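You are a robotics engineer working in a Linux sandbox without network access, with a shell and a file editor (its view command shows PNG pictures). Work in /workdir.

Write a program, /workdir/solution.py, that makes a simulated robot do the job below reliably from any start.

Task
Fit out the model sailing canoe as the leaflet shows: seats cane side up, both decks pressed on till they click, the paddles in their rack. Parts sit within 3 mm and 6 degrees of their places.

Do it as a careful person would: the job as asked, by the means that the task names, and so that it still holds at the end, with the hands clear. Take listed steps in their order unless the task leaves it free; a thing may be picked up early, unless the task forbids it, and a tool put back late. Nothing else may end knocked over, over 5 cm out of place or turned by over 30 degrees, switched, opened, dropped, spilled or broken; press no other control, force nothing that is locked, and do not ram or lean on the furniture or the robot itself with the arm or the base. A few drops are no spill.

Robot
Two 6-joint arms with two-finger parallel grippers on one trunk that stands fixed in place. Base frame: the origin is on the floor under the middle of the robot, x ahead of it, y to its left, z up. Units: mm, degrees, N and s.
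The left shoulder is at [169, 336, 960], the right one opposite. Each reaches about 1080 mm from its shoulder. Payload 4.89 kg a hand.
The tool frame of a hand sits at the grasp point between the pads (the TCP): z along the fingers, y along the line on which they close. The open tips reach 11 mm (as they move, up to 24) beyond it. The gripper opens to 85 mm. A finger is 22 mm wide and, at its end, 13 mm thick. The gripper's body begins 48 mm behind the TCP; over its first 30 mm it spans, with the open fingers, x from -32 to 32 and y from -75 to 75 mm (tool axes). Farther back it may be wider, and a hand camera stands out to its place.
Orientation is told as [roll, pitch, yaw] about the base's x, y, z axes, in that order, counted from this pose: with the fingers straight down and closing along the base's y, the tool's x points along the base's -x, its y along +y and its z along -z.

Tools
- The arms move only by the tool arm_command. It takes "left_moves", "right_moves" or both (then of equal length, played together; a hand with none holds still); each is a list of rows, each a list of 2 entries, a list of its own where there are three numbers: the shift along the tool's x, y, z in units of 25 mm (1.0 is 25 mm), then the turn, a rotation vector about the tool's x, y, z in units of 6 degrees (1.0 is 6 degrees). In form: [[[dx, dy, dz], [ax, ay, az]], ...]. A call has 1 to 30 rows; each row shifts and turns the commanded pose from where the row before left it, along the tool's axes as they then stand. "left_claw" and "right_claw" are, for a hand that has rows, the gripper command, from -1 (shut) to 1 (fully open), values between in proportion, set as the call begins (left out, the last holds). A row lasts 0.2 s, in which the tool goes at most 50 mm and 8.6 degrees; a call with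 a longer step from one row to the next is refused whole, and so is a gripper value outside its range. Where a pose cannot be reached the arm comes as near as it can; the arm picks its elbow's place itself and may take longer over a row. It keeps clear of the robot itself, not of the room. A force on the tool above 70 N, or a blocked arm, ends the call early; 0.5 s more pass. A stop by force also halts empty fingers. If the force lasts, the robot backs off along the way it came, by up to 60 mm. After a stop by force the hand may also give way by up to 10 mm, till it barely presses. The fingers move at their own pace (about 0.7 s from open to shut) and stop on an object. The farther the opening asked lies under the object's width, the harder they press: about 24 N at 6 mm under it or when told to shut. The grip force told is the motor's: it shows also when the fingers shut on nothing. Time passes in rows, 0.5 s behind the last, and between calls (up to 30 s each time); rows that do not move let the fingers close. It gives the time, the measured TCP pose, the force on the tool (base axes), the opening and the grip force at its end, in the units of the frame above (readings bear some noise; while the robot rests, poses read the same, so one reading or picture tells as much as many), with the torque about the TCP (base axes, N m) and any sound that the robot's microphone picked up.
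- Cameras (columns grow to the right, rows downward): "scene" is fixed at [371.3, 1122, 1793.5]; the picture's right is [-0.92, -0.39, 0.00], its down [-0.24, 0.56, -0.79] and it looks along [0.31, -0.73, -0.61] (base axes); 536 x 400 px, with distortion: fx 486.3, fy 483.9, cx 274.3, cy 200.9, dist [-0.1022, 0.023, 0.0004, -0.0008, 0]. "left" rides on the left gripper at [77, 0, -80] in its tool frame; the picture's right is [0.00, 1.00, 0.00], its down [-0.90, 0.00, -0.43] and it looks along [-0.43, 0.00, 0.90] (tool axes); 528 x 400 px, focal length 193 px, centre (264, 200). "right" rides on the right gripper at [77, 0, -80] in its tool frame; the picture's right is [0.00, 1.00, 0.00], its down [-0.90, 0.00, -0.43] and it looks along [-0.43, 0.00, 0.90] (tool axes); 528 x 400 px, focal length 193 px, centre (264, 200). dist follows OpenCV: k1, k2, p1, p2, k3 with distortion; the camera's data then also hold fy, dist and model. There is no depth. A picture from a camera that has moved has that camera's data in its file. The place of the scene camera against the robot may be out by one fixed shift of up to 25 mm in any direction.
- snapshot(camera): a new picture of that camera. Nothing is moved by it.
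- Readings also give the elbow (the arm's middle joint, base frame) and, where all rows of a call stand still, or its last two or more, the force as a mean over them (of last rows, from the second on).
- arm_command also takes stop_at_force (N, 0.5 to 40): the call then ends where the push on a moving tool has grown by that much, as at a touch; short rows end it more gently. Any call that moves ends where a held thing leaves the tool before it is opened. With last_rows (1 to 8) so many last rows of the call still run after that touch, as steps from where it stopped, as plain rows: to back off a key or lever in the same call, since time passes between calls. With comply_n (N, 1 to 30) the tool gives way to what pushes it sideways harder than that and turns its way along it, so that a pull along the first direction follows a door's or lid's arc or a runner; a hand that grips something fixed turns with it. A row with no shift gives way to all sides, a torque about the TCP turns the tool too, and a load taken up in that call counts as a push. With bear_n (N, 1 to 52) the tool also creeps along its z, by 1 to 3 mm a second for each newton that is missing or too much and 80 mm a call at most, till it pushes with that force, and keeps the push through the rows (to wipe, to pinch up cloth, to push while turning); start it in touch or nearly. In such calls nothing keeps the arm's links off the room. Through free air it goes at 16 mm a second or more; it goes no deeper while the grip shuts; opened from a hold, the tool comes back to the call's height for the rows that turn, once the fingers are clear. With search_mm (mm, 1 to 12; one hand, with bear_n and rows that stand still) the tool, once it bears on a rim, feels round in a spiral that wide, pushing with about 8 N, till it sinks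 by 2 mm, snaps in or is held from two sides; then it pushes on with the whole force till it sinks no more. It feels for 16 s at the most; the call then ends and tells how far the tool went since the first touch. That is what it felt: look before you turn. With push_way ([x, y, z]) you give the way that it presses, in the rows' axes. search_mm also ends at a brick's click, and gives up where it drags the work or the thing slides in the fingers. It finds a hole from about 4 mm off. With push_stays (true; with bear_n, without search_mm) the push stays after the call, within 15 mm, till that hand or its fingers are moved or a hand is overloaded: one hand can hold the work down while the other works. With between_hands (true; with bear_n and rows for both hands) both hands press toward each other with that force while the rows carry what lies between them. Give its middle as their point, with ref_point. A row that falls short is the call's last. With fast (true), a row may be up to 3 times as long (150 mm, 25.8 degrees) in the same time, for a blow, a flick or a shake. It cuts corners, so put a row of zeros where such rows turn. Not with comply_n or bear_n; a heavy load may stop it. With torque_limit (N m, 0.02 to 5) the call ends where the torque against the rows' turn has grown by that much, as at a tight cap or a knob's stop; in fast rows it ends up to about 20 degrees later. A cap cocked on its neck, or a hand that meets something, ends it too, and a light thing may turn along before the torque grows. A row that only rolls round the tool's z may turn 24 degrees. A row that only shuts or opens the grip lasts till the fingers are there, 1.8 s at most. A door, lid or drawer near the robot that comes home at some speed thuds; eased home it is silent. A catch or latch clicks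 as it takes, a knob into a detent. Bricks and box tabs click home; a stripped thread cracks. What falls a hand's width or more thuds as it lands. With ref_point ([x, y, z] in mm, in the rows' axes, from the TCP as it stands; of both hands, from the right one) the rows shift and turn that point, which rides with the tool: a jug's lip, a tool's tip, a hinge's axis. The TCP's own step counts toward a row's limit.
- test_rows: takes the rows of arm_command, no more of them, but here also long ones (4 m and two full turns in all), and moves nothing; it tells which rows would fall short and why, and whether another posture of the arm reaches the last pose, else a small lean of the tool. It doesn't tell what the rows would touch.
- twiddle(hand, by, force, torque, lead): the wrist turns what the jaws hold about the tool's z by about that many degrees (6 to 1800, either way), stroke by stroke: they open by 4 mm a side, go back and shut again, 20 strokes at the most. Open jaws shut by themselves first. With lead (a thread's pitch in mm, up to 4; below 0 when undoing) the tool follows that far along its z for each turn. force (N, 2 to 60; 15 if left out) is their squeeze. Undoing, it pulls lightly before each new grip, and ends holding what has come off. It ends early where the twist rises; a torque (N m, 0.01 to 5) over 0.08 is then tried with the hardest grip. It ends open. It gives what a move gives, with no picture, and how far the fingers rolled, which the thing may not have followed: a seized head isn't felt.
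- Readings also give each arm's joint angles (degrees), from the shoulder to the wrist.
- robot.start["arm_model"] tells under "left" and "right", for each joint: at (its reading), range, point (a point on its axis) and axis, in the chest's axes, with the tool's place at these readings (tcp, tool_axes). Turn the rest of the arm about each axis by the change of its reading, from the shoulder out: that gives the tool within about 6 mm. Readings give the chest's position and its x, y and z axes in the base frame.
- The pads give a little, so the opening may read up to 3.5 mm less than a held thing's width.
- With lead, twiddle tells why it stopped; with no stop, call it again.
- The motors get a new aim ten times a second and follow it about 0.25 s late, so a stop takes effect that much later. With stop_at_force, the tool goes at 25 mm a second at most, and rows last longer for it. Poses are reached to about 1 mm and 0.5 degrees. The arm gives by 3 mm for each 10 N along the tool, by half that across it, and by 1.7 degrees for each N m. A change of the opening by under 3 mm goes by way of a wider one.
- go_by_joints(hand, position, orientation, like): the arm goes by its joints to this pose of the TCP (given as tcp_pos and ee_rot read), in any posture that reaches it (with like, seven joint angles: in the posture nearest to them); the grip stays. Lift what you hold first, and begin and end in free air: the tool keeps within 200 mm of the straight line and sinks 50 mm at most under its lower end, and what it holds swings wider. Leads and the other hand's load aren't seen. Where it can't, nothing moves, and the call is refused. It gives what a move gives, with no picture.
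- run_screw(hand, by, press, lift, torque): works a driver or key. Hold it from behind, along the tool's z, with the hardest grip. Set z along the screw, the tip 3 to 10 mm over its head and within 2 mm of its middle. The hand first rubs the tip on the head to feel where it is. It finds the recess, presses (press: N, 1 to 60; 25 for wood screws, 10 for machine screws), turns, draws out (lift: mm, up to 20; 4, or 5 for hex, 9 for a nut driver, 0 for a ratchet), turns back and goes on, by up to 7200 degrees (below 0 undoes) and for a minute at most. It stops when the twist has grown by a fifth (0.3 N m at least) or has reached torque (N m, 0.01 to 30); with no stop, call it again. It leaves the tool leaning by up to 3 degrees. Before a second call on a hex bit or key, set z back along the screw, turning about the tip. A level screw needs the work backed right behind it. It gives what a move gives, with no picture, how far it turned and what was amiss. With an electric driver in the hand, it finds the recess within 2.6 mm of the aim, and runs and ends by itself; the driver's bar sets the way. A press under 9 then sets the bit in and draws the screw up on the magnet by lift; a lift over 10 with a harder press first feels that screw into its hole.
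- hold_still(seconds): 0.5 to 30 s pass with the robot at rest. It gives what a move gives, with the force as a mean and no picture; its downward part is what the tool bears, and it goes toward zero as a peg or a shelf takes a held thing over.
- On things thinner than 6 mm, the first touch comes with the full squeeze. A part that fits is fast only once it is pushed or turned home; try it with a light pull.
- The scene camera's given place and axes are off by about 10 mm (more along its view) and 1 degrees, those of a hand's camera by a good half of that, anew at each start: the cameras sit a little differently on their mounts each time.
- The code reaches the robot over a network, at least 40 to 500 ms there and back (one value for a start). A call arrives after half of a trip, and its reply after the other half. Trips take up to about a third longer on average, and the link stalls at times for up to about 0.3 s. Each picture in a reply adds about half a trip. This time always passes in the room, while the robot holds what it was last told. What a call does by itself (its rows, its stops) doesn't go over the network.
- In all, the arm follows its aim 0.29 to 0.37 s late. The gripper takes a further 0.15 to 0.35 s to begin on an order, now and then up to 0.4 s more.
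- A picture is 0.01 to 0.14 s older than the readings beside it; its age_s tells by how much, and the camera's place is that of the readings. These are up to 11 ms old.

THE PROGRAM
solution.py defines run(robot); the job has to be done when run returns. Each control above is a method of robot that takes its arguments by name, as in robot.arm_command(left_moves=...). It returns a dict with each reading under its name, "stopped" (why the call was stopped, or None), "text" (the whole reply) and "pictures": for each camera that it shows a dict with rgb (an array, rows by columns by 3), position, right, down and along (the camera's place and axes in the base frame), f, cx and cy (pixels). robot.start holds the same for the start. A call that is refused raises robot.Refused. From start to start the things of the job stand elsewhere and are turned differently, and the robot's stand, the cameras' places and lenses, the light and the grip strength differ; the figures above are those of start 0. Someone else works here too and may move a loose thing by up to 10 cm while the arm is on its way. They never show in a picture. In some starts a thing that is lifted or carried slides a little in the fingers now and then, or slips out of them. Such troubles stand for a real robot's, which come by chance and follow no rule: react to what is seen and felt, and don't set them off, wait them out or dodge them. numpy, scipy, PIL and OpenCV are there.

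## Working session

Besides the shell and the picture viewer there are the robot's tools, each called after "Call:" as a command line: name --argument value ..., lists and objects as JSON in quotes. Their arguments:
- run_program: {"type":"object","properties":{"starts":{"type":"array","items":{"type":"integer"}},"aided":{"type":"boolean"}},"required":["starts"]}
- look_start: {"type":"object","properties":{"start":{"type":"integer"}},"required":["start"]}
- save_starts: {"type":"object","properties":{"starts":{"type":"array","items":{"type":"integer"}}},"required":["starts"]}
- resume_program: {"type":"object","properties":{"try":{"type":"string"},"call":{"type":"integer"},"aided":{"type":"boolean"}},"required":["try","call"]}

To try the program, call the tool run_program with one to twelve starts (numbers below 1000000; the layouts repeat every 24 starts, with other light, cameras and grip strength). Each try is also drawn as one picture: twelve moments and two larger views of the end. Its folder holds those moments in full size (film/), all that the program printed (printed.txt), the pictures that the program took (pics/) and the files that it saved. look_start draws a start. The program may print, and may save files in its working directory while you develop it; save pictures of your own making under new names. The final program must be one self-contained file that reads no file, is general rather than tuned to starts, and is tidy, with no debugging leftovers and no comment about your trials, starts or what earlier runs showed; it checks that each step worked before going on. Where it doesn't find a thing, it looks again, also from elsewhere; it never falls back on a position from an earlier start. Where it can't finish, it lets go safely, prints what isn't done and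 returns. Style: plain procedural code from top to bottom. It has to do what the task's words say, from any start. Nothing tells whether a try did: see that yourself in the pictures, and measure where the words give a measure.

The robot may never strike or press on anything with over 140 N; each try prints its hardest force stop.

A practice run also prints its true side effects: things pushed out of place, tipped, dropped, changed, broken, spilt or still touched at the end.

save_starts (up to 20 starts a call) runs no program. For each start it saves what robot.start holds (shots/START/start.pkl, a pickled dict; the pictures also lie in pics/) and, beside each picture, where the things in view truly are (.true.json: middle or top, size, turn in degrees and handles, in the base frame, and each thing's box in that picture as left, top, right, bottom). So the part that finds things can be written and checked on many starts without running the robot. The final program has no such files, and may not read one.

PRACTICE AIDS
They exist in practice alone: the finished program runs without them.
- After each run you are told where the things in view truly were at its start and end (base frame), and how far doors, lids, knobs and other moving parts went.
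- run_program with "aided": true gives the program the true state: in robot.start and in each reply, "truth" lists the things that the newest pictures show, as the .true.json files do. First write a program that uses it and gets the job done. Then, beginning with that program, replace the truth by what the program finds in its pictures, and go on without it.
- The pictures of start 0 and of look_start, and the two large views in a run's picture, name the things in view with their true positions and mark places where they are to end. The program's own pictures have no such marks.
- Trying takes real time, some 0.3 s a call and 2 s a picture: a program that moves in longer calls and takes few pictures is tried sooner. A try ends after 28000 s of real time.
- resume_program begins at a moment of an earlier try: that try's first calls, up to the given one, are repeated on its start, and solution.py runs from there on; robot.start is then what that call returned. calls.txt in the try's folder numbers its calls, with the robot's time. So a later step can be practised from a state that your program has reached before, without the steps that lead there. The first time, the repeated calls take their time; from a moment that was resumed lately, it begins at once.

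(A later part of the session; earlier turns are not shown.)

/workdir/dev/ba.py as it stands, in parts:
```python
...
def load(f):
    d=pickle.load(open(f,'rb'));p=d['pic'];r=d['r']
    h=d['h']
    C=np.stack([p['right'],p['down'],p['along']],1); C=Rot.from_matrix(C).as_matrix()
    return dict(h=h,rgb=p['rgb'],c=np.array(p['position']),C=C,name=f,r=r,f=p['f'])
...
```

View /tmp/a.png

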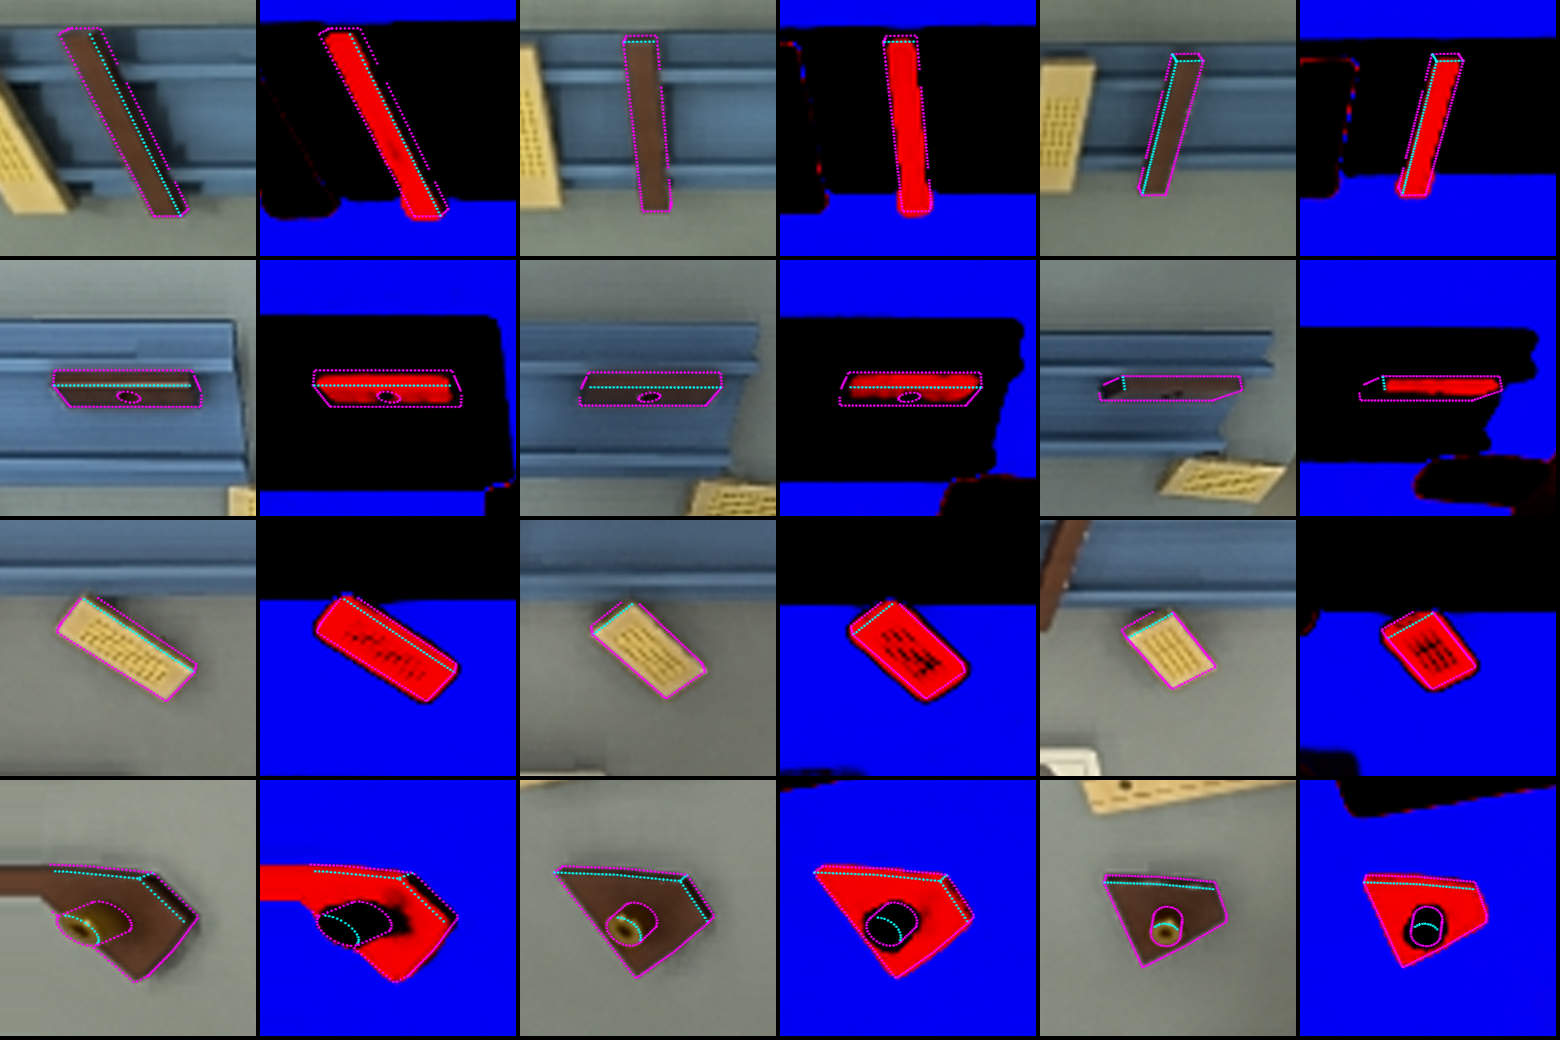

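```bash
cd /workdir; cat dev/proto.py | cut -c1-220; echo; head -c 2500 runs/011_start4/printed.txt; python3 - <<'EOF'
import pickle
d=pickle.load(open('/workdir/shots/1/start.pkl','rb'))
print([k for k in d]); print({k:d[k] for k in d if 'chest' in k}); 
import pprint; print(str(d['arm_model']['right'])[:1500])
EOF
```

```text
Z=[[0,0,0],[0,0,0]]
def tipz(g): return np.interp(g,[0,14,25,34,42,64,85],[24.2,24.2,23.8,23.1,22.1,17.8,10.6])
def claw(g): return g/42.5-1
def Rz(a): return Rot.from_euler('z',a,degrees=True).as_matrix()
def brief(A,tag):
    r=A.last;h=A.h
    extra=[l for l in r['text'].split('\n') if not l.startswith(('left_','right_','chest','time','left joints','right joints'))]
    print(tag,r['time'],r[h+'_tcp_pos'],r[h+'_ee_rot'],'F',r.get(h+'_mean force') or r[h+'_ft_force'],'gap',r[h+'_finger_gap'],r[h+'_finger_force'],extra)
def sync(A,p,R,n=4,tol=0.5):
    A.go(p,R,hold=1)
    for i in range(n):
        mp,mR=A.meas()
        if np.abs(mp-p).max()<tol and np.degrees(Rot.from_matrix(mR.T@R).magnitude())<0.3: break
        A.p,A.R=mp,mR; A.go(p,R,hold=1)
def bear(A,n,rows=10,**kw):
    A.last=A.r.arm_command(**{A.h+'_moves':[Z]*rows},bear_n=n,push_way=list(A.R.T@[0,0,-1]),**kw);A.p,A.R=A.meas()
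def truth(A,name):
    t=A.r.snapshot(camera='scene')['truth']
    print('   truth',[(x['centre'],x['yaw'],x['tilt']) for x in t if x['name']==name])
def job(A,name,c,yaw,c2,yaw2,w,zlow,gyaw,tilt,rimdrop,op=12,lift=110,force=5,search=2,off=(0,0)):
    """c: point of the part (its foot), zlow: height of the lowest finger corner above it"""
    c=np.array(c,float);c2=np.array(c2,float)
    R=rpy(0,-tilt,gyaw)
    corner=np.array([11*np.sign(tilt),0,tipz(w)])
    p=c+[off[0],off[1],zlow]-R@corner
    D=Rz(yaw2-yaw);R2=D@R;p2=c2+D@(p-c)
    print('==',name,ik(A.h,p,R),ik(A.h,p2,R2))
    top=max(A.p[2],p[2]+80,900)
    A.go([A.p[0],A.p[1],top]);goyaw(A,[p[0]-20,p[1],top],R,claw=claw(w+op));sync(A,p+[0,0,25],R)
    A.go(p,R,step=3,stop_at_force=4);sync(A,p,R,2);brief(A,'at')
    A.go(p,R,claw=-1,hold=3);brief(A,'shut');snapA(A,name.replace(' ','')+'0')
    A.go(p+[0,0,30],R,step=6);A.go(p+[0,0,lift]-[20,0,0],R);snapA(A,name.replace(' ','')+'1');brief(A,'lifted')
    goyaw(A,p2+[0,0,max(60,A.p[2]-p2[2])],R2)
    sync(A,p2+[0,0,rimdrop+3],R2);snapA(A,name.replace(' ','')+'2');brief(A,'over');print('   goal',np.round(p2,1))
    bear(A,3,14);brief(A,'bear')
    if A.p[2]>p2[2]+2.0:
        bear(A,force,5,search_mm=search);brief(A,'search')
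    if force>10: bear(A,force,10);brief(A,'press')
    snapA(A,name.replace(' ','')+'3')
    A.go(A.p,claw=claw(w+8),hold=3);A.go(A.p+[0,0,20],step=5);A.go(A.p+[0,0,60]);truth(A,name);snapA(A,name.replace(' ','')+'4')
def run(robot):
    L=Arm(robot,'left');Rr=Arm(robot,'right')
    hx,hy=698,10
    L.go([700,200,1000],R0)
    job(L,'floor board',[911,37,740],-93,[hx,hy,779],-90,26,1.5,-93,20,11,off=(1,25))
    job(L,'short seat',[830,384,740],102,[hx,hy+112,806],90,26,1.2,12,0,8)
    job(L,'carrying yoke',[930,274,756],-77,[hx,hy,806],-90,14,-1,13,0,8)
    job(L,'long seat',[942,218,756],-77,[hx,hy-58,806],-90,26,-1,13,0,8)
    job(L,'mast thwart',[759,385,740],-7,[hx,hy-118,806],-90,20,1.2,83,0,8)
    k=np.array([666,313,740])+Rz(-119)@[2,0,0]
    job(L,'stern deck',k,-119,[hx,hy+177,814],-90,16,7.5,-29,0,5,force=20)
    L.go([600,400,1000],R0)
    Rr.go([700,-350,1000],R0)
    k=np.array([769,-314,740])+Rz(-176)@[-2,0,0]
    job(Rr,'bow deck',k,-176,[hx,hy-177,814],-90,15,7.5,-86,0,5,force=20)
    Rr.go([740,-350,1000],R0)

== floor board (np.float64(790.7375263006265), np.float64(-9.399700524461416), np.float64(-83.19331986772221)) (np.float64(597.754976273785), np.float64(-14.588730159371872), np.float64(-74.51865005056536))
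at 14.5 [912.2, 59.3, 767.9] [-0.1, -20.0, -92.9] F [0.3, 0.6, 0.3] gap 37.5 0.0 []
shut 16.5 [912.2, 59.3, 768.2] [0.4, -19.9, -93.0] F [0.21, -0.15, 0.56] gap 26.1 24.7 []
lifted 19.7 [893.6, 58.3, 874.3] [0.4, -19.8, -93.0] F [-0.4, 0.3, 0.6] gap 26.1 25.2 []
over 28.0 [697.0, 32.6, 821.4] [0.2, -20.2, -89.9] F [-0.7, 0.4, -0.4] gap 26.1 25.2 []
   goal [697.7  32.8 806.6]
bear 31.6 [697.4, 32.6, 807.3] [0.3, -20.0, -89.9] F [0.13, -0.1, 0.72] gap 26.1 25.1 []
   truth [([698.0, 10.0, 784.0], -90.0, 0)]
== short seat (np.float64(660.7728412752305), np.float64(7.3341181907426405), np.float64(4.66588180925736)) (np.float64(601.9833569539754), np.float64(-14.0664749149145), np.float64(14.066474914914503))
at 51.8 [829.5, 382.8, 764.5] [0.0, 0.1, 12.1] F [-0.6, 0.5, -0.7] gap 38.0 0.1 []
shut 54.0 [829.5, 382.9, 764.6] [0.0, 0.1, 12.1] F [-0.05, 0.12, 0.14] gap 26.1 24.7 []
lifted 57.2 [812.4, 383.1, 874.2] [0.0, 0.1, 12.1] F [-0.1, 0.8, 0.8] gap 26.1 25.0 []
over 66.1 [697.8, 122.0, 842.1] [0.0, 0.2, -0.2] F [-0.3, -0.1, -0.1] gap 26.1 24.6 []
   goal [698.  122.  830.9]
bear 69.8 [697.8, 122.2, 833.5] [0.0, 0.2, -0.2] F [-1.32, 0.13, 1.0] gap 26.1 24.6 []
search 75.4 [696.6, 121.5, 833.6] [0.0, -0.3, -0.3] F [-1.03, 0.11, 4.94] gap 26.1 25.0 ['the left tool went since the first touch: [-1.2, -0.4, 0.2]', 'stopped in row 5 (left hand): it sank and bears again, or is held from two sides; the commanded pose is now the measured one']
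   truth [([698.0, 122.0, 813.0], 90.0, 0)]
== carrying yoke (np.float64(774.3511224007327), np.float64(-0.7893990157641868), np.float64(13.78939901576419)) (np.float64(655.9446521986057), np.float64(-22.54901956346031), np.float64(22.54901956346031))
at 94.8 [929.9, 274.6, 779.2] [-0.1, 0.3, 12.6] F [0.4, -0.2, -0.1] gap 26.1 0.1 []
shut 96.8 [929.9, 274.6, 779.2] [-0.1, 0.3, 12.6] F [-0.04, 0.03, 0.12] gap 14.2 25.0 []
lifted 100.0 [908.8, 275.1, 891.7] [-0.1, 0.3, 12.6] F [0.6, 0.4, 0.4] gap 14.2 24.9 []
over 106.8 [698.4, 10.1, 839.9] [0.0, 0.2, 0.0] F [-0.2, -0.7, 0.1] gap 14.2 24.5 []
   goal [698.   10.  829.2]
bear 110.4 [698.4, 10.1, 832.8] [-0.1, 0.0, -0.1] F [-0.05, 0.12, 1.71] gap 14.2 25.2 []
search 127.6 [697.6, 9.7, 831.6] [-0.1, -0.8, -0.6] F [0.41, -0.27, 4.53] gap 14.2 24.8 ['the left tool went since the firs['stopped', 'text', 'time', 'left_tcp_pos', 'left_ee_rot', 'left_ft_force', 'left_ft_torque', 'left_finger_gap', 'left_finger_force', 'left_joint angles', 'left_elbow', 'right_tcp_pos', 'right_ee_rot', 'right_ft_force', 'right_ft_torque', 'right_finger_gap', 'right_finger_force', 'right_joint angles', 'right_elbow', 'chest position', 'chest axes', 'pictures', 'arm_model']
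{'chest position': [0.0, -0.0, 960.1], 'chest axes': [[1.0, 0.0, 0.0], [0.0, 1.0, 0.0], [0.0, 0.0, 1.0]]}
{'at': [1.23, 8.29, 0.0, 99.32, 107.61, 90.0, 1.23], 'range': [[-170.0, 170.0], [-95.0, 112.0], [0.0, 0.0], [2.0, 164.0], [-66.0, 273.0], [-170.0, 170.0], [-175.0, 175.0]], 'point': [[60.0, -420.0, 0.0], [57.0, -282.0, 0.0], [57.0, -282.0, 0.0], [121.1, -411.7, 420.6], [494.7, -403.7, 302.0], [491.9, -276.7, 302.0], [591.9, -274.6, 202.0]], 'axis': [[0.0, 0.0, 1.0], [-0.0214, 0.9998, 0.0], [0.0, 0.0, 0.0], [-0.0214, 0.9998, 0.0], [0.0214, -0.9998, 0.0], [-0.9998, -0.0214, -0.0001], [0.0001, 0.0, -1.0]], 'slides': [False, False, False, False, False, False, False], 'tcp': [591.9, -274.6, 59.9], 'tool_axes': [[-1.0, 0.0, -0.0001], [0.0, 1.0, 0.0], [0.0001, 0.0, -1.0]]}
```

```bash
cd /workdir && ls -la . src dev && cat src/a_geometry.py src/b_models.py
```

```text
.:
total 52
drwxr-xr-x  9 agent agent 4096 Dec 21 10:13 .
drwxr-xr-x 22 root  root  4096 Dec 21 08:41 ..
drwxr-xr-x  2 agent agent 4096 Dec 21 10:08 data
drwxr-xr-x  2 agent agent 4096 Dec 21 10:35 dev
drwxr-xr-x  2 agent agent 4096 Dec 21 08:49 pics
drwxr-xr-x 36 agent agent 4096 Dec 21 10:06 runs
drwxr-xr-x 26 agent agent 4096 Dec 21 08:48 shots
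-rw-r--r--  1 agent agent  560 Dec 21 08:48 show_truth.py
-rw-r--r--  1 agent agent 4309 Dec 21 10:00 solution.py
drwxr-xr-x  2 agent agent 4096 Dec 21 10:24 src
drwxr-xr-x  3 agent agent 4096 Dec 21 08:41 start0
-rw-r--r--  1 agent agent  709 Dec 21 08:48 tab.py

dev:
total 192
drwxr-xr-x 2 agent agent  4096 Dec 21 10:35 .
drwxr-xr-x 9 agent agent  4096 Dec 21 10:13 ..
-rw-r--r-- 1 agent agent   293 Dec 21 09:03 E4.pkl
-rw-r--r-- 1 agent agent  2961 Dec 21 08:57 ba.py
-rw-r--r-- 1 agent agent   942 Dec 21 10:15 c1.py
-rw-r--r-- 1 agent agent  1480 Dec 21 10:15 c2.py
-rw-r--r-- 1 agent agent   506 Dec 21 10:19 c3.py
-rw-r--r-- 1 agent agent  2145 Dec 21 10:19 c4.py
-rw-r--r-- 1 agent agent  1752 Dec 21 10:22 c5.py
-rw-r--r-- 1 agent agent   819 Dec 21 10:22 c6.py
-rw-r--r-- 1 agent agent 12352 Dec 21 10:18 cal.pkl
-rw-r--r-- 1 agent agent  1091 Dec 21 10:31 f1.py
-rw-r--r-- 1 agent agent   645 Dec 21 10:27 f2.py
-rw-r--r-- 1 agent agent  2090 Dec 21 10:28 f3.py
-rw-r--r-- 1 agent agent   535 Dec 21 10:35 f4.py
-rw-r--r-- 1 agent agent   167 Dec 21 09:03 h1.py
-rw-r--r-- 1 agent agent   339 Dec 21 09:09 h2.py
-rw-r--r-- 1 agent agent   792 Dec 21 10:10 h3.py
-rw-r--r-- 1 agent agent  1106 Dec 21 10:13 h4.py
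-rw-r--r-- 1 agent agent  4673 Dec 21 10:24 lib.py
-rw-r--r-- 1 agent agent   747 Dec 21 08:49 mont.py
-rw-r--r-- 1 agent agent  3339 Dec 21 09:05 motion.py
-rw-r--r-- 1 agent agent  2636 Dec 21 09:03 ortho.py
-rw-r--r-- 1 agent agent  1005 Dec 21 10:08 ov.py
-rw-r--r-- 1 agent agent 62155 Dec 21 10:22 poses.pkl
-rw-r--r-- 1 agent agent  3195 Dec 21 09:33 proto.py
-rw-r--r-- 1 agent agent  4170 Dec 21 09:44 proto2.py
-rw-r--r-- 1 agent agent   920 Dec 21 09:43 t.py

src:
total 44
drwxr-xr-x 2 agent agent  4096 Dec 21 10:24 .
drwxr-xr-x 9 agent agent  4096 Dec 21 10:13 ..
-rw-r--r-- 1 agent agent  7743 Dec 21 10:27 a_geometry.py
-rw-r--r-- 1 agent agent  6910 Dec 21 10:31 b_models.py
-rw-r--r-- 1 agent agent 15396 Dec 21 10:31 c_vision.py
-rw-r--r-- 1 agent agent  1578 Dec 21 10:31 d_survey.py
"""Fits out the model sailing canoe, in the order of its leaflet.

Every thing on the table has a small model made of convex solids. The hand cameras find each
model by its colours and then fit its edges; a planner picks grips and paths that the arms can
reach and that touch nothing. Lengths are in mm, angles in degrees, poses are 4 x 4 matrices.
"""
import itertools

import cv2
import numpy as np
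from scipy.spatial import ConvexHull
from scipy.spatial.transform import Rotation


# ---------------------------------------------------------------- poses

def shift(x=0.0, y=0.0, z=0.0):
    pose = np.eye(4)
    pose[:3, 3] = x, y, z
    return pose


def spin(vector):
    pose = np.eye(4)
    pose[:3, :3] = Rotation.from_rotvec(np.radians(vector)).as_matrix()
    return pose


def turn(axis, degrees):
    return spin(np.eye(3)["xyz".index(axis)] * degrees)


def inverse(pose):
    return np.linalg.inv(pose)


def moved(pose, points):
    return np.asarray(points, float) @ pose[:3, :3].T + pose[:3, 3]


def rotation_vector(matrix):
    return Rotation.from_matrix(matrix[:3, :3]).as_rotvec(degrees=True)


def nudged(pose, step):
    """The pose shifted by step[:3] and turned about its own origin by step[3:], in base axes."""
    result = spin(step[3:]) @ pose
    result[:3, 3] = pose[:3, 3] + step[:3]
    return result


def difference(pose, other):
    """The step that takes other to pose."""
    return np.r_[pose[:3, 3] - other[:3, 3], rotation_vector(pose[:3, :3] @ other[:3, :3].T)]


def apart(pose, other):
    """Distance and angle between two poses."""
    step = difference(pose, other)
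    return np.linalg.norm(step[:3]), np.linalg.norm(step[3:])


def heading(pose):
    return np.degrees(np.arctan2(pose[1, 0], pose[0, 0]))


def unit(vectors):
    return vectors / np.maximum(np.linalg.norm(vectors, axis=-1, keepdims=True), 1e-9)


# ---------------------------------------------------------------- models

def box(xs, ys, zs):
    return np.array(list(itertools.product(xs, ys, zs)), float)


def prism(outline, zs):
    return np.array([(x, y, z) for x, y in outline for z in zs], float)


def circle(x, y, radius, sides=16):
    angles = (np.arange(sides) + 0.5) * 2 * np.pi / sides
    return np.c_[x + radius * np.cos(angles), y + radius * np.sin(angles)]


def rectangle(x0, x1, y0, y1):
    return np.array([(x0, y0), (x1, y0), (x1, y1), (x0, y1)], float)


def spaced(start, end, step):
    count = max(1, int(round(np.linalg.norm(end - start) / step)))
    return start + (np.arange(count)[:, None] + 0.5) / count * (end - start)


def line(points, z, paint, closed=True, rim=False):
    """Edges of a level patch whose paint lies left of the points; a rim counts only as an outline."""
    points = np.c_[points, np.full(len(points), z)]
    ends = np.roll(points, -1, 0) if closed else points[1:]
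    up = np.array([0.0, 0.0, 1.0])
    return [(a, b, up, unit(np.cross(b - a, up)) if rim else up, paint, "round" if rim else "patch")
            for a, b in zip(points, ends)]


def model(solids, lines=(), rough=(), step=3.0, bevel=0.0):
    """Samples faces and edges of convex solids, given as (corners, paint); rough ones give no edges."""
    planes, faces, edges, frame = [], [], list(lines), []
    for number, (corners, paint) in enumerate([*solids, *rough]):
        hull = ConvexHull(corners)
        planes.append(np.unique(hull.equations.round(6), axis=0))
        for index, triangle in enumerate(hull.simplices):
            a, b, c = corners[triangle]
            normal = hull.equations[index, :3]
            area = np.linalg.norm(np.cross(b - a, c - a)) / 2
            count = int(np.ceil(area / step ** 2))
            mix = (0.3 + np.outer(np.arange(count), [0.754878, 0.569840])) % 1
            mix = np.where(mix.sum(1, keepdims=True) > 1, 1 - mix, mix)
            faces += [(*point, *normal, area / count, PAINTS.index(paint)) for point in a + mix @ [b - a, c - a]]
            for side, neighbour in enumerate(hull.neighbors[index]):
                other = hull.equations[neighbour, :3]
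                if neighbour > index and normal @ other < 0.9999:
                    start, end = corners[np.delete(triangle, side)]
                    if np.cross(end - start, normal) @ other < 0:
                        start, end = end, start
                    frame += [start, end, *spaced(start, end, step)]
                    if number < len(solids):
                        edges.append((start, end, normal, other, paint, "sharp" if normal @ other < 0.7 else "round"))
    samples = np.array([(*point, *unit(end - start), *left, *right, PAINTS.index(paint), EDGE_KINDS.index(kind), number)
                        for number, (start, end, left, right, paint, kind) in enumerate(edges)
                        for point in spaced(start, end, 0.7 * step)]).reshape(-1, 15)
    faces, frame, pieces = np.array(faces), np.array(frame), [corners for corners, _ in [*solids, *rough]]
    shape = {"planes": np.vstack(planes), "firsts": np.cumsum([0] + [len(p) for p in planes[:-1]]),
             "corners": np.vstack(pieces), "bevel": bevel,
             "solids": np.split(np.arange(sum(map(len, pieces))), np.cumsum([len(p) for p in pieces[:-1]]))}
    faces = faces[depth_in(shape, faces[:, :3] + 0.2 * faces[:, 3:6]) < 0]
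    over, left, right = (depth_in(shape, samples[:, :3] + 0.3 * (a * samples[:, 6:9] + b * samples[:, 9:12])) > 0.1
                         for a, b in ((1, 1), (1, -1), (-1, 1)))
    drawn = samples[:, 14] < len(lines)
    shape["edges"] = samples[drawn | ~(over | left | right) | over & (left != right)]
    shape["faces"] = faces[faces[:, 7] > 0]
    cloud = np.vstack([frame, faces[:, :3]])
    shape["cloud"] = cloud[np.unique((cloud / (0.6 * step)).round(), axis=0, return_index=True)[1]]
    shape["middle"] = (cloud.min(0) + cloud.max(0)) / 2
    shape["radius"] = np.linalg.norm(cloud - shape["middle"], axis=1).max()
    pick_samples(shape)
    return shape


def pick_samples(shape, count=110):
    """A few faces, evenly by area, and a few edges: enough to score a pose by colour."""
    area = np.cumsum(shape["faces"][:, 6])
    shape["few faces"] = shape["faces"][np.searchsorted(area, (np.arange(count) + 0.5) / count * area[-1])]
    edges = shape["edges"][shape["edges"][:, 13] < 2]
    edges = edges[~hidden_by(shape, np.eye(4), np.array([0, 0, -9000.0]), halo_of(edges))]
    shape["few edges"] = edges[np.linspace(0, len(edges) - 1, count).astype(int)]


def halo_of(edges):
    """Points a little outside the edges."""
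    return edges[:, :3] + 3.5 * unit(edges[:, 6:9] + edges[:, 9:12])


def depth_in(shape, points):
    """How deep each point lies in the shape; negative outside it."""
    heights = points @ shape["planes"][:, :3].T + shape["planes"][:, 3]
    return -np.maximum.reduceat(heights, shape["firsts"], axis=1).min(1)


def hidden_by(shape, pose, eye, points):
    """Which points the shape hides from the eye."""
    back = inverse(pose)
    points, eye = moved(back, points), moved(back, eye)
    near = np.linalg.norm(np.cross(unit(points - eye), shape["middle"] - eye), axis=1) < shape["radius"]
    normals, offsets = shape["planes"][:, :3], shape["planes"][:, 3] + 0.25
    at_point, at_eye = points[near] @ normals.T + offsets, normals @ eye + offsets
    crossing = at_point / np.where(np.abs(at_point - at_eye) < 1e-9, 1e-9, at_point - at_eye)
    enter = np.where(at_point > 0, np.where(at_eye > 0, 2.0, crossing), 0.0)
    leave = np.where((at_eye > 0) & (at_point <= 0), crossing, 1.0)
    hidden = np.zeros(len(points), bool)
    hidden[near] = (np.maximum.reduceat(enter, shape["firsts"], axis=1)
                    < np.minimum.reduceat(leave, shape["firsts"], axis=1)).any(1)
    return hidden


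# ---------------------------------------------------------------- the kit

PAINTS = [None, "table", "tan", "brown", "brass", "blue", "ash", "cedar", "white", "red", "dark"]
EDGE_KINDS = ["sharp", "round", "patch"]
TABLE_HEIGHT = 740.0
WORK_AREA = np.array([(560, -800), (1250, 700)])
GUNWALE = 74.0


def beam(y):
    """Half the hull's width at the gunwale, y from its middle."""
    return 46.0 * (1 - (np.abs(y) / 228.2) ** 2.4)


def hull_model():
    """Origin on the table under the hull's middle; x points to the rack, y to the stern."""
    rough, lines = [], []
    section = [(0.0, 39.5), (0.5, 39.5), (0.78, 43.0), (0.94, 54.0), (1.0, 70.0)]
    for side, y0 in itertools.product((-1, 1), range(-150, 150, 50)):
        for (f0, z0), (f1, z1) in zip(section, section[1:]):
            rough.append((np.array([(side * (f * (beam(y) - 2.3) + out * f), y, z - out * (1.01 - f))
                                    for y in (y0, y0 + 50) for f, z in ((f0, z0), (f1, z1)) for out in (0, 3.5)]), "cedar"))
        rough.append((prism([(side * (beam(y) + out), y) for y in (y0, y0 + 50) for out in (-2.2, 2)], (70, GUNWALE)), "brown"))
    for end in (-1, 1):
        ys = end * np.linspace(150, 209, 6)
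        rough.append((prism([(side * (beam(y) - 2.4), y) for y in ys for side in (-1, 1)], (72, GUNWALE)), "tan"))
        rough.append((prism([(side * (beam(y) + 2), y) for y in ys for side in (-1, 1)], (48, GUNWALE - 0.1)), "brown"))
        rough.append((box((-4.5, 4.5), (end * 167, end * 187), (GUNWALE, 78.5)), "tan"))
        rough.append((np.array([(x, end * y, z) for x in (-4, 4) for y, z in ((210, 50), (210, 76), (228, 98), (237, 95), (228, 60))]), "brown"))
        rough.append((prism(circle(0, end * 55, 2.2, 6), (39.5, 50)), "brass"))
        plate = [(-end * (beam(y) - 2.4), y) for y in ys[::-1]] + [(end * (beam(y) - 2.4), y) for y in ys]
        lines += line(np.array(plate), GUNWALE, "tan", closed=False)
        ys = end * np.linspace(-210, 210, 29)
        lines += line(np.c_[end * (beam(ys) + 2), ys], GUNWALE, "brown", closed=False, rim=True)
    for y in (48, 112):
        lines += line(rectangle(79.5, 84.5, y - 12.5, y + 12.5), 35.5, "dark")
    lines += line(circle(0, -118, 5.0, 8)[::-1], 49.2, "tan")
    for xs, ys, zs, paint in (((-9.8, 9.8), (-127.8, -108.2), (39.5, 49.2), "tan"),
                              ((-47.7, 96.7), (-149.6, 149.6), (0, 17.0), "white")):
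        rough.append((box(xs, ys, zs), paint))
        lines += line(rectangle(*xs, *ys), zs[1], paint, rim=True)
    shape = model([(box((73.3, 90.7), (20.4, 139.6), (17.0, 35.5)), "brown")], lines, rough, step=4.0)
    faces = shape["faces"][shape["faces"][:, 5] > 0.5]
    shape["faces"] = faces[~hidden_by(shape, np.eye(4), np.array([0, 0, 900.0]), faces[:, :3])]
    pick_samples(shape, 250)
    return shape


def plank_model(length, width, thickness, paint, bevel, holes=(), radius=0.0):
    """Origin in the middle; x runs along it."""
    solid = box((-length / 2, length / 2), (-width / 2, width / 2), (-thickness / 2, thickness / 2))
    lines = [edge for x in holes for edge in line(circle(x, 0, radius, 8)[::-1], thickness / 2, paint)]
    return model([(solid, paint)], lines, step=2.5, bevel=bevel)


def deck_model(knob):
    """Origin under the knob; x points to the narrow end."""
    outline = [(y - 177, side * (beam(y) + 2)) for y in (151, 179, 207) for side in (-1, 1)]
    return model([(prism(outline, (0.2, 7.9)), "brown"), (prism(circle(0, 0, knob), (7.9, 24)), "brass")],
                 step=2.5, bevel=1.3)


def paddle_model():
    """Origin at the blade's end; the blade is wide along x."""
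    blade = np.vstack([box((-12, 12), (-2, 2), (0, 42)), box((-3, 3), (-2, 2), (64, 64))])
    return model([(blade, "ash"), (prism(circle(0, 0, 3, 12), (64, 120)), "ash"),
                  (box((-9, 9), (-4, 4), (120, 131)), "ash")], step=2.5, bevel=0.8)


def mast_model():
    """Origin at the foot; the sail points along x."""
    boom = prism(circle(-69, 0, 2.5, 8), (4, 104)) @ turn("y", 90)[:3, :3].T
    sail = np.array([(x, y, z) for x, z in ((4, 72), (102, 72), (4, 167)) for y in (-0.4, 0.4)])
    return model([(prism(circle(0, 0, 4, 12), (0, 190)), "tan"), (boom, "tan")], rough=[(sail, None)], step=3.0)


def pennant_model():
    """Origin at the foot; the flag points along x."""
    flag = np.array([(x, y, z) for x, z in ((3, 41), (34, 51), (3, 61)) for y in (-0.4, 0.4)])
    return model([(prism(circle(0, 0, 3, 12), (0, 75)), "tan"), (flag, "red")], step=2.0)


def rest_model():
    rails = [(box((-140, 140), (y - 3, y + 3), (6, 16)), "blue") for y in (-24, 24)]
    return model([(box((-140, 140), (-40, 40), (1, 6)), "blue"), *rails], step=4.0)


def block_model():
    return model([(box((-110, 110), (-30, 30), (0, 22)), "blue")], step=4.0)


def leaflet_model():
    """A tent card; its printed side faces -x."""
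    return model([(np.array([(x, y, z) for x, z in ((-96, 0), (57, 265), (96, 0)) for y in (-210, 210)]), "white")], step=10.0)


def gripper_boxes(gap):
    """Middles and half sizes of the boxes that make up a hand, in its tool frame."""
    tip, inner = finger_tip(gap), gap / 2
    sided = [(11, inner, inner + 7, tip - 37.5, tip), (11, inner, inner + 13.5, tip - 37.5, tip - 6),
             (17, inner, inner + 31, tip - 60, tip - 37), (18, 40, 76, -92, -33)]
    spans = [(-x, x, *sorted((side * y0, side * y1)), z0, z1) for x, y0, y1, z0, z1 in sided for side in (-1, 1)]
    spans += [(-32, 32, -40, 40, -103, -48), (-56, -32, -19, 19, -120, -83), (38, 99, -15, 15, -120, -83),
              (-40, 40, -40, 40, -200, -103)]
    spans = np.array(spans, float).reshape(-1, 3, 2)
    return spans.mean(2), (spans[..., 1] - spans[..., 0]) / 2


def finger_tip(gap):
    """How far the finger tips reach beyond the TCP."""
    return float(np.interp(gap, [0, 14, 25, 34, 42, 64, 85], [24.2, 24.2, 23.8, 23.1, 22.1, 17.8, 10.6]))


def build_shapes():
    paddle = paddle_model()
    return {"hull": hull_model(), "rest": rest_model(), "block": block_model(), "leaflet": leaflet_model(),
            "floor board": plank_model(149.6, 25.7, 9, "tan", 0.6, (-55, 55), 3.15),
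            "short seat": plank_model(62.7, 25.9, 8, "tan", 1.3), "long seat": plank_model(79, 25.9, 8, "tan", 1.3),
            "yoke": plank_model(85.7, 14, 8, "brown", 2.3), "mast thwart": plank_model(61, 20, 8, "brown", 1.2, (0,), 5.2),
            "bow deck": deck_model(7.5), "stern deck": deck_model(8.0),
            "first paddle": paddle, "second paddle": paddle, "mast": mast_model(), "pennant": pennant_model()}


# How the tall parts stand in their block.
IN_BLOCK = {"mast": shift(-45, 0, 6) @ turn("z", 180) @ turn("y", 3.6),
            "first paddle": shift(0, 0, 6) @ turn("z", 90) @ turn("x", -2),
            "second paddle": shift(41, 0, 6) @ turn("z", 90) @ turn("x", -2),
            "pennant": shift(85.5, 0, 6) @ turn("y", 2.3)}
```

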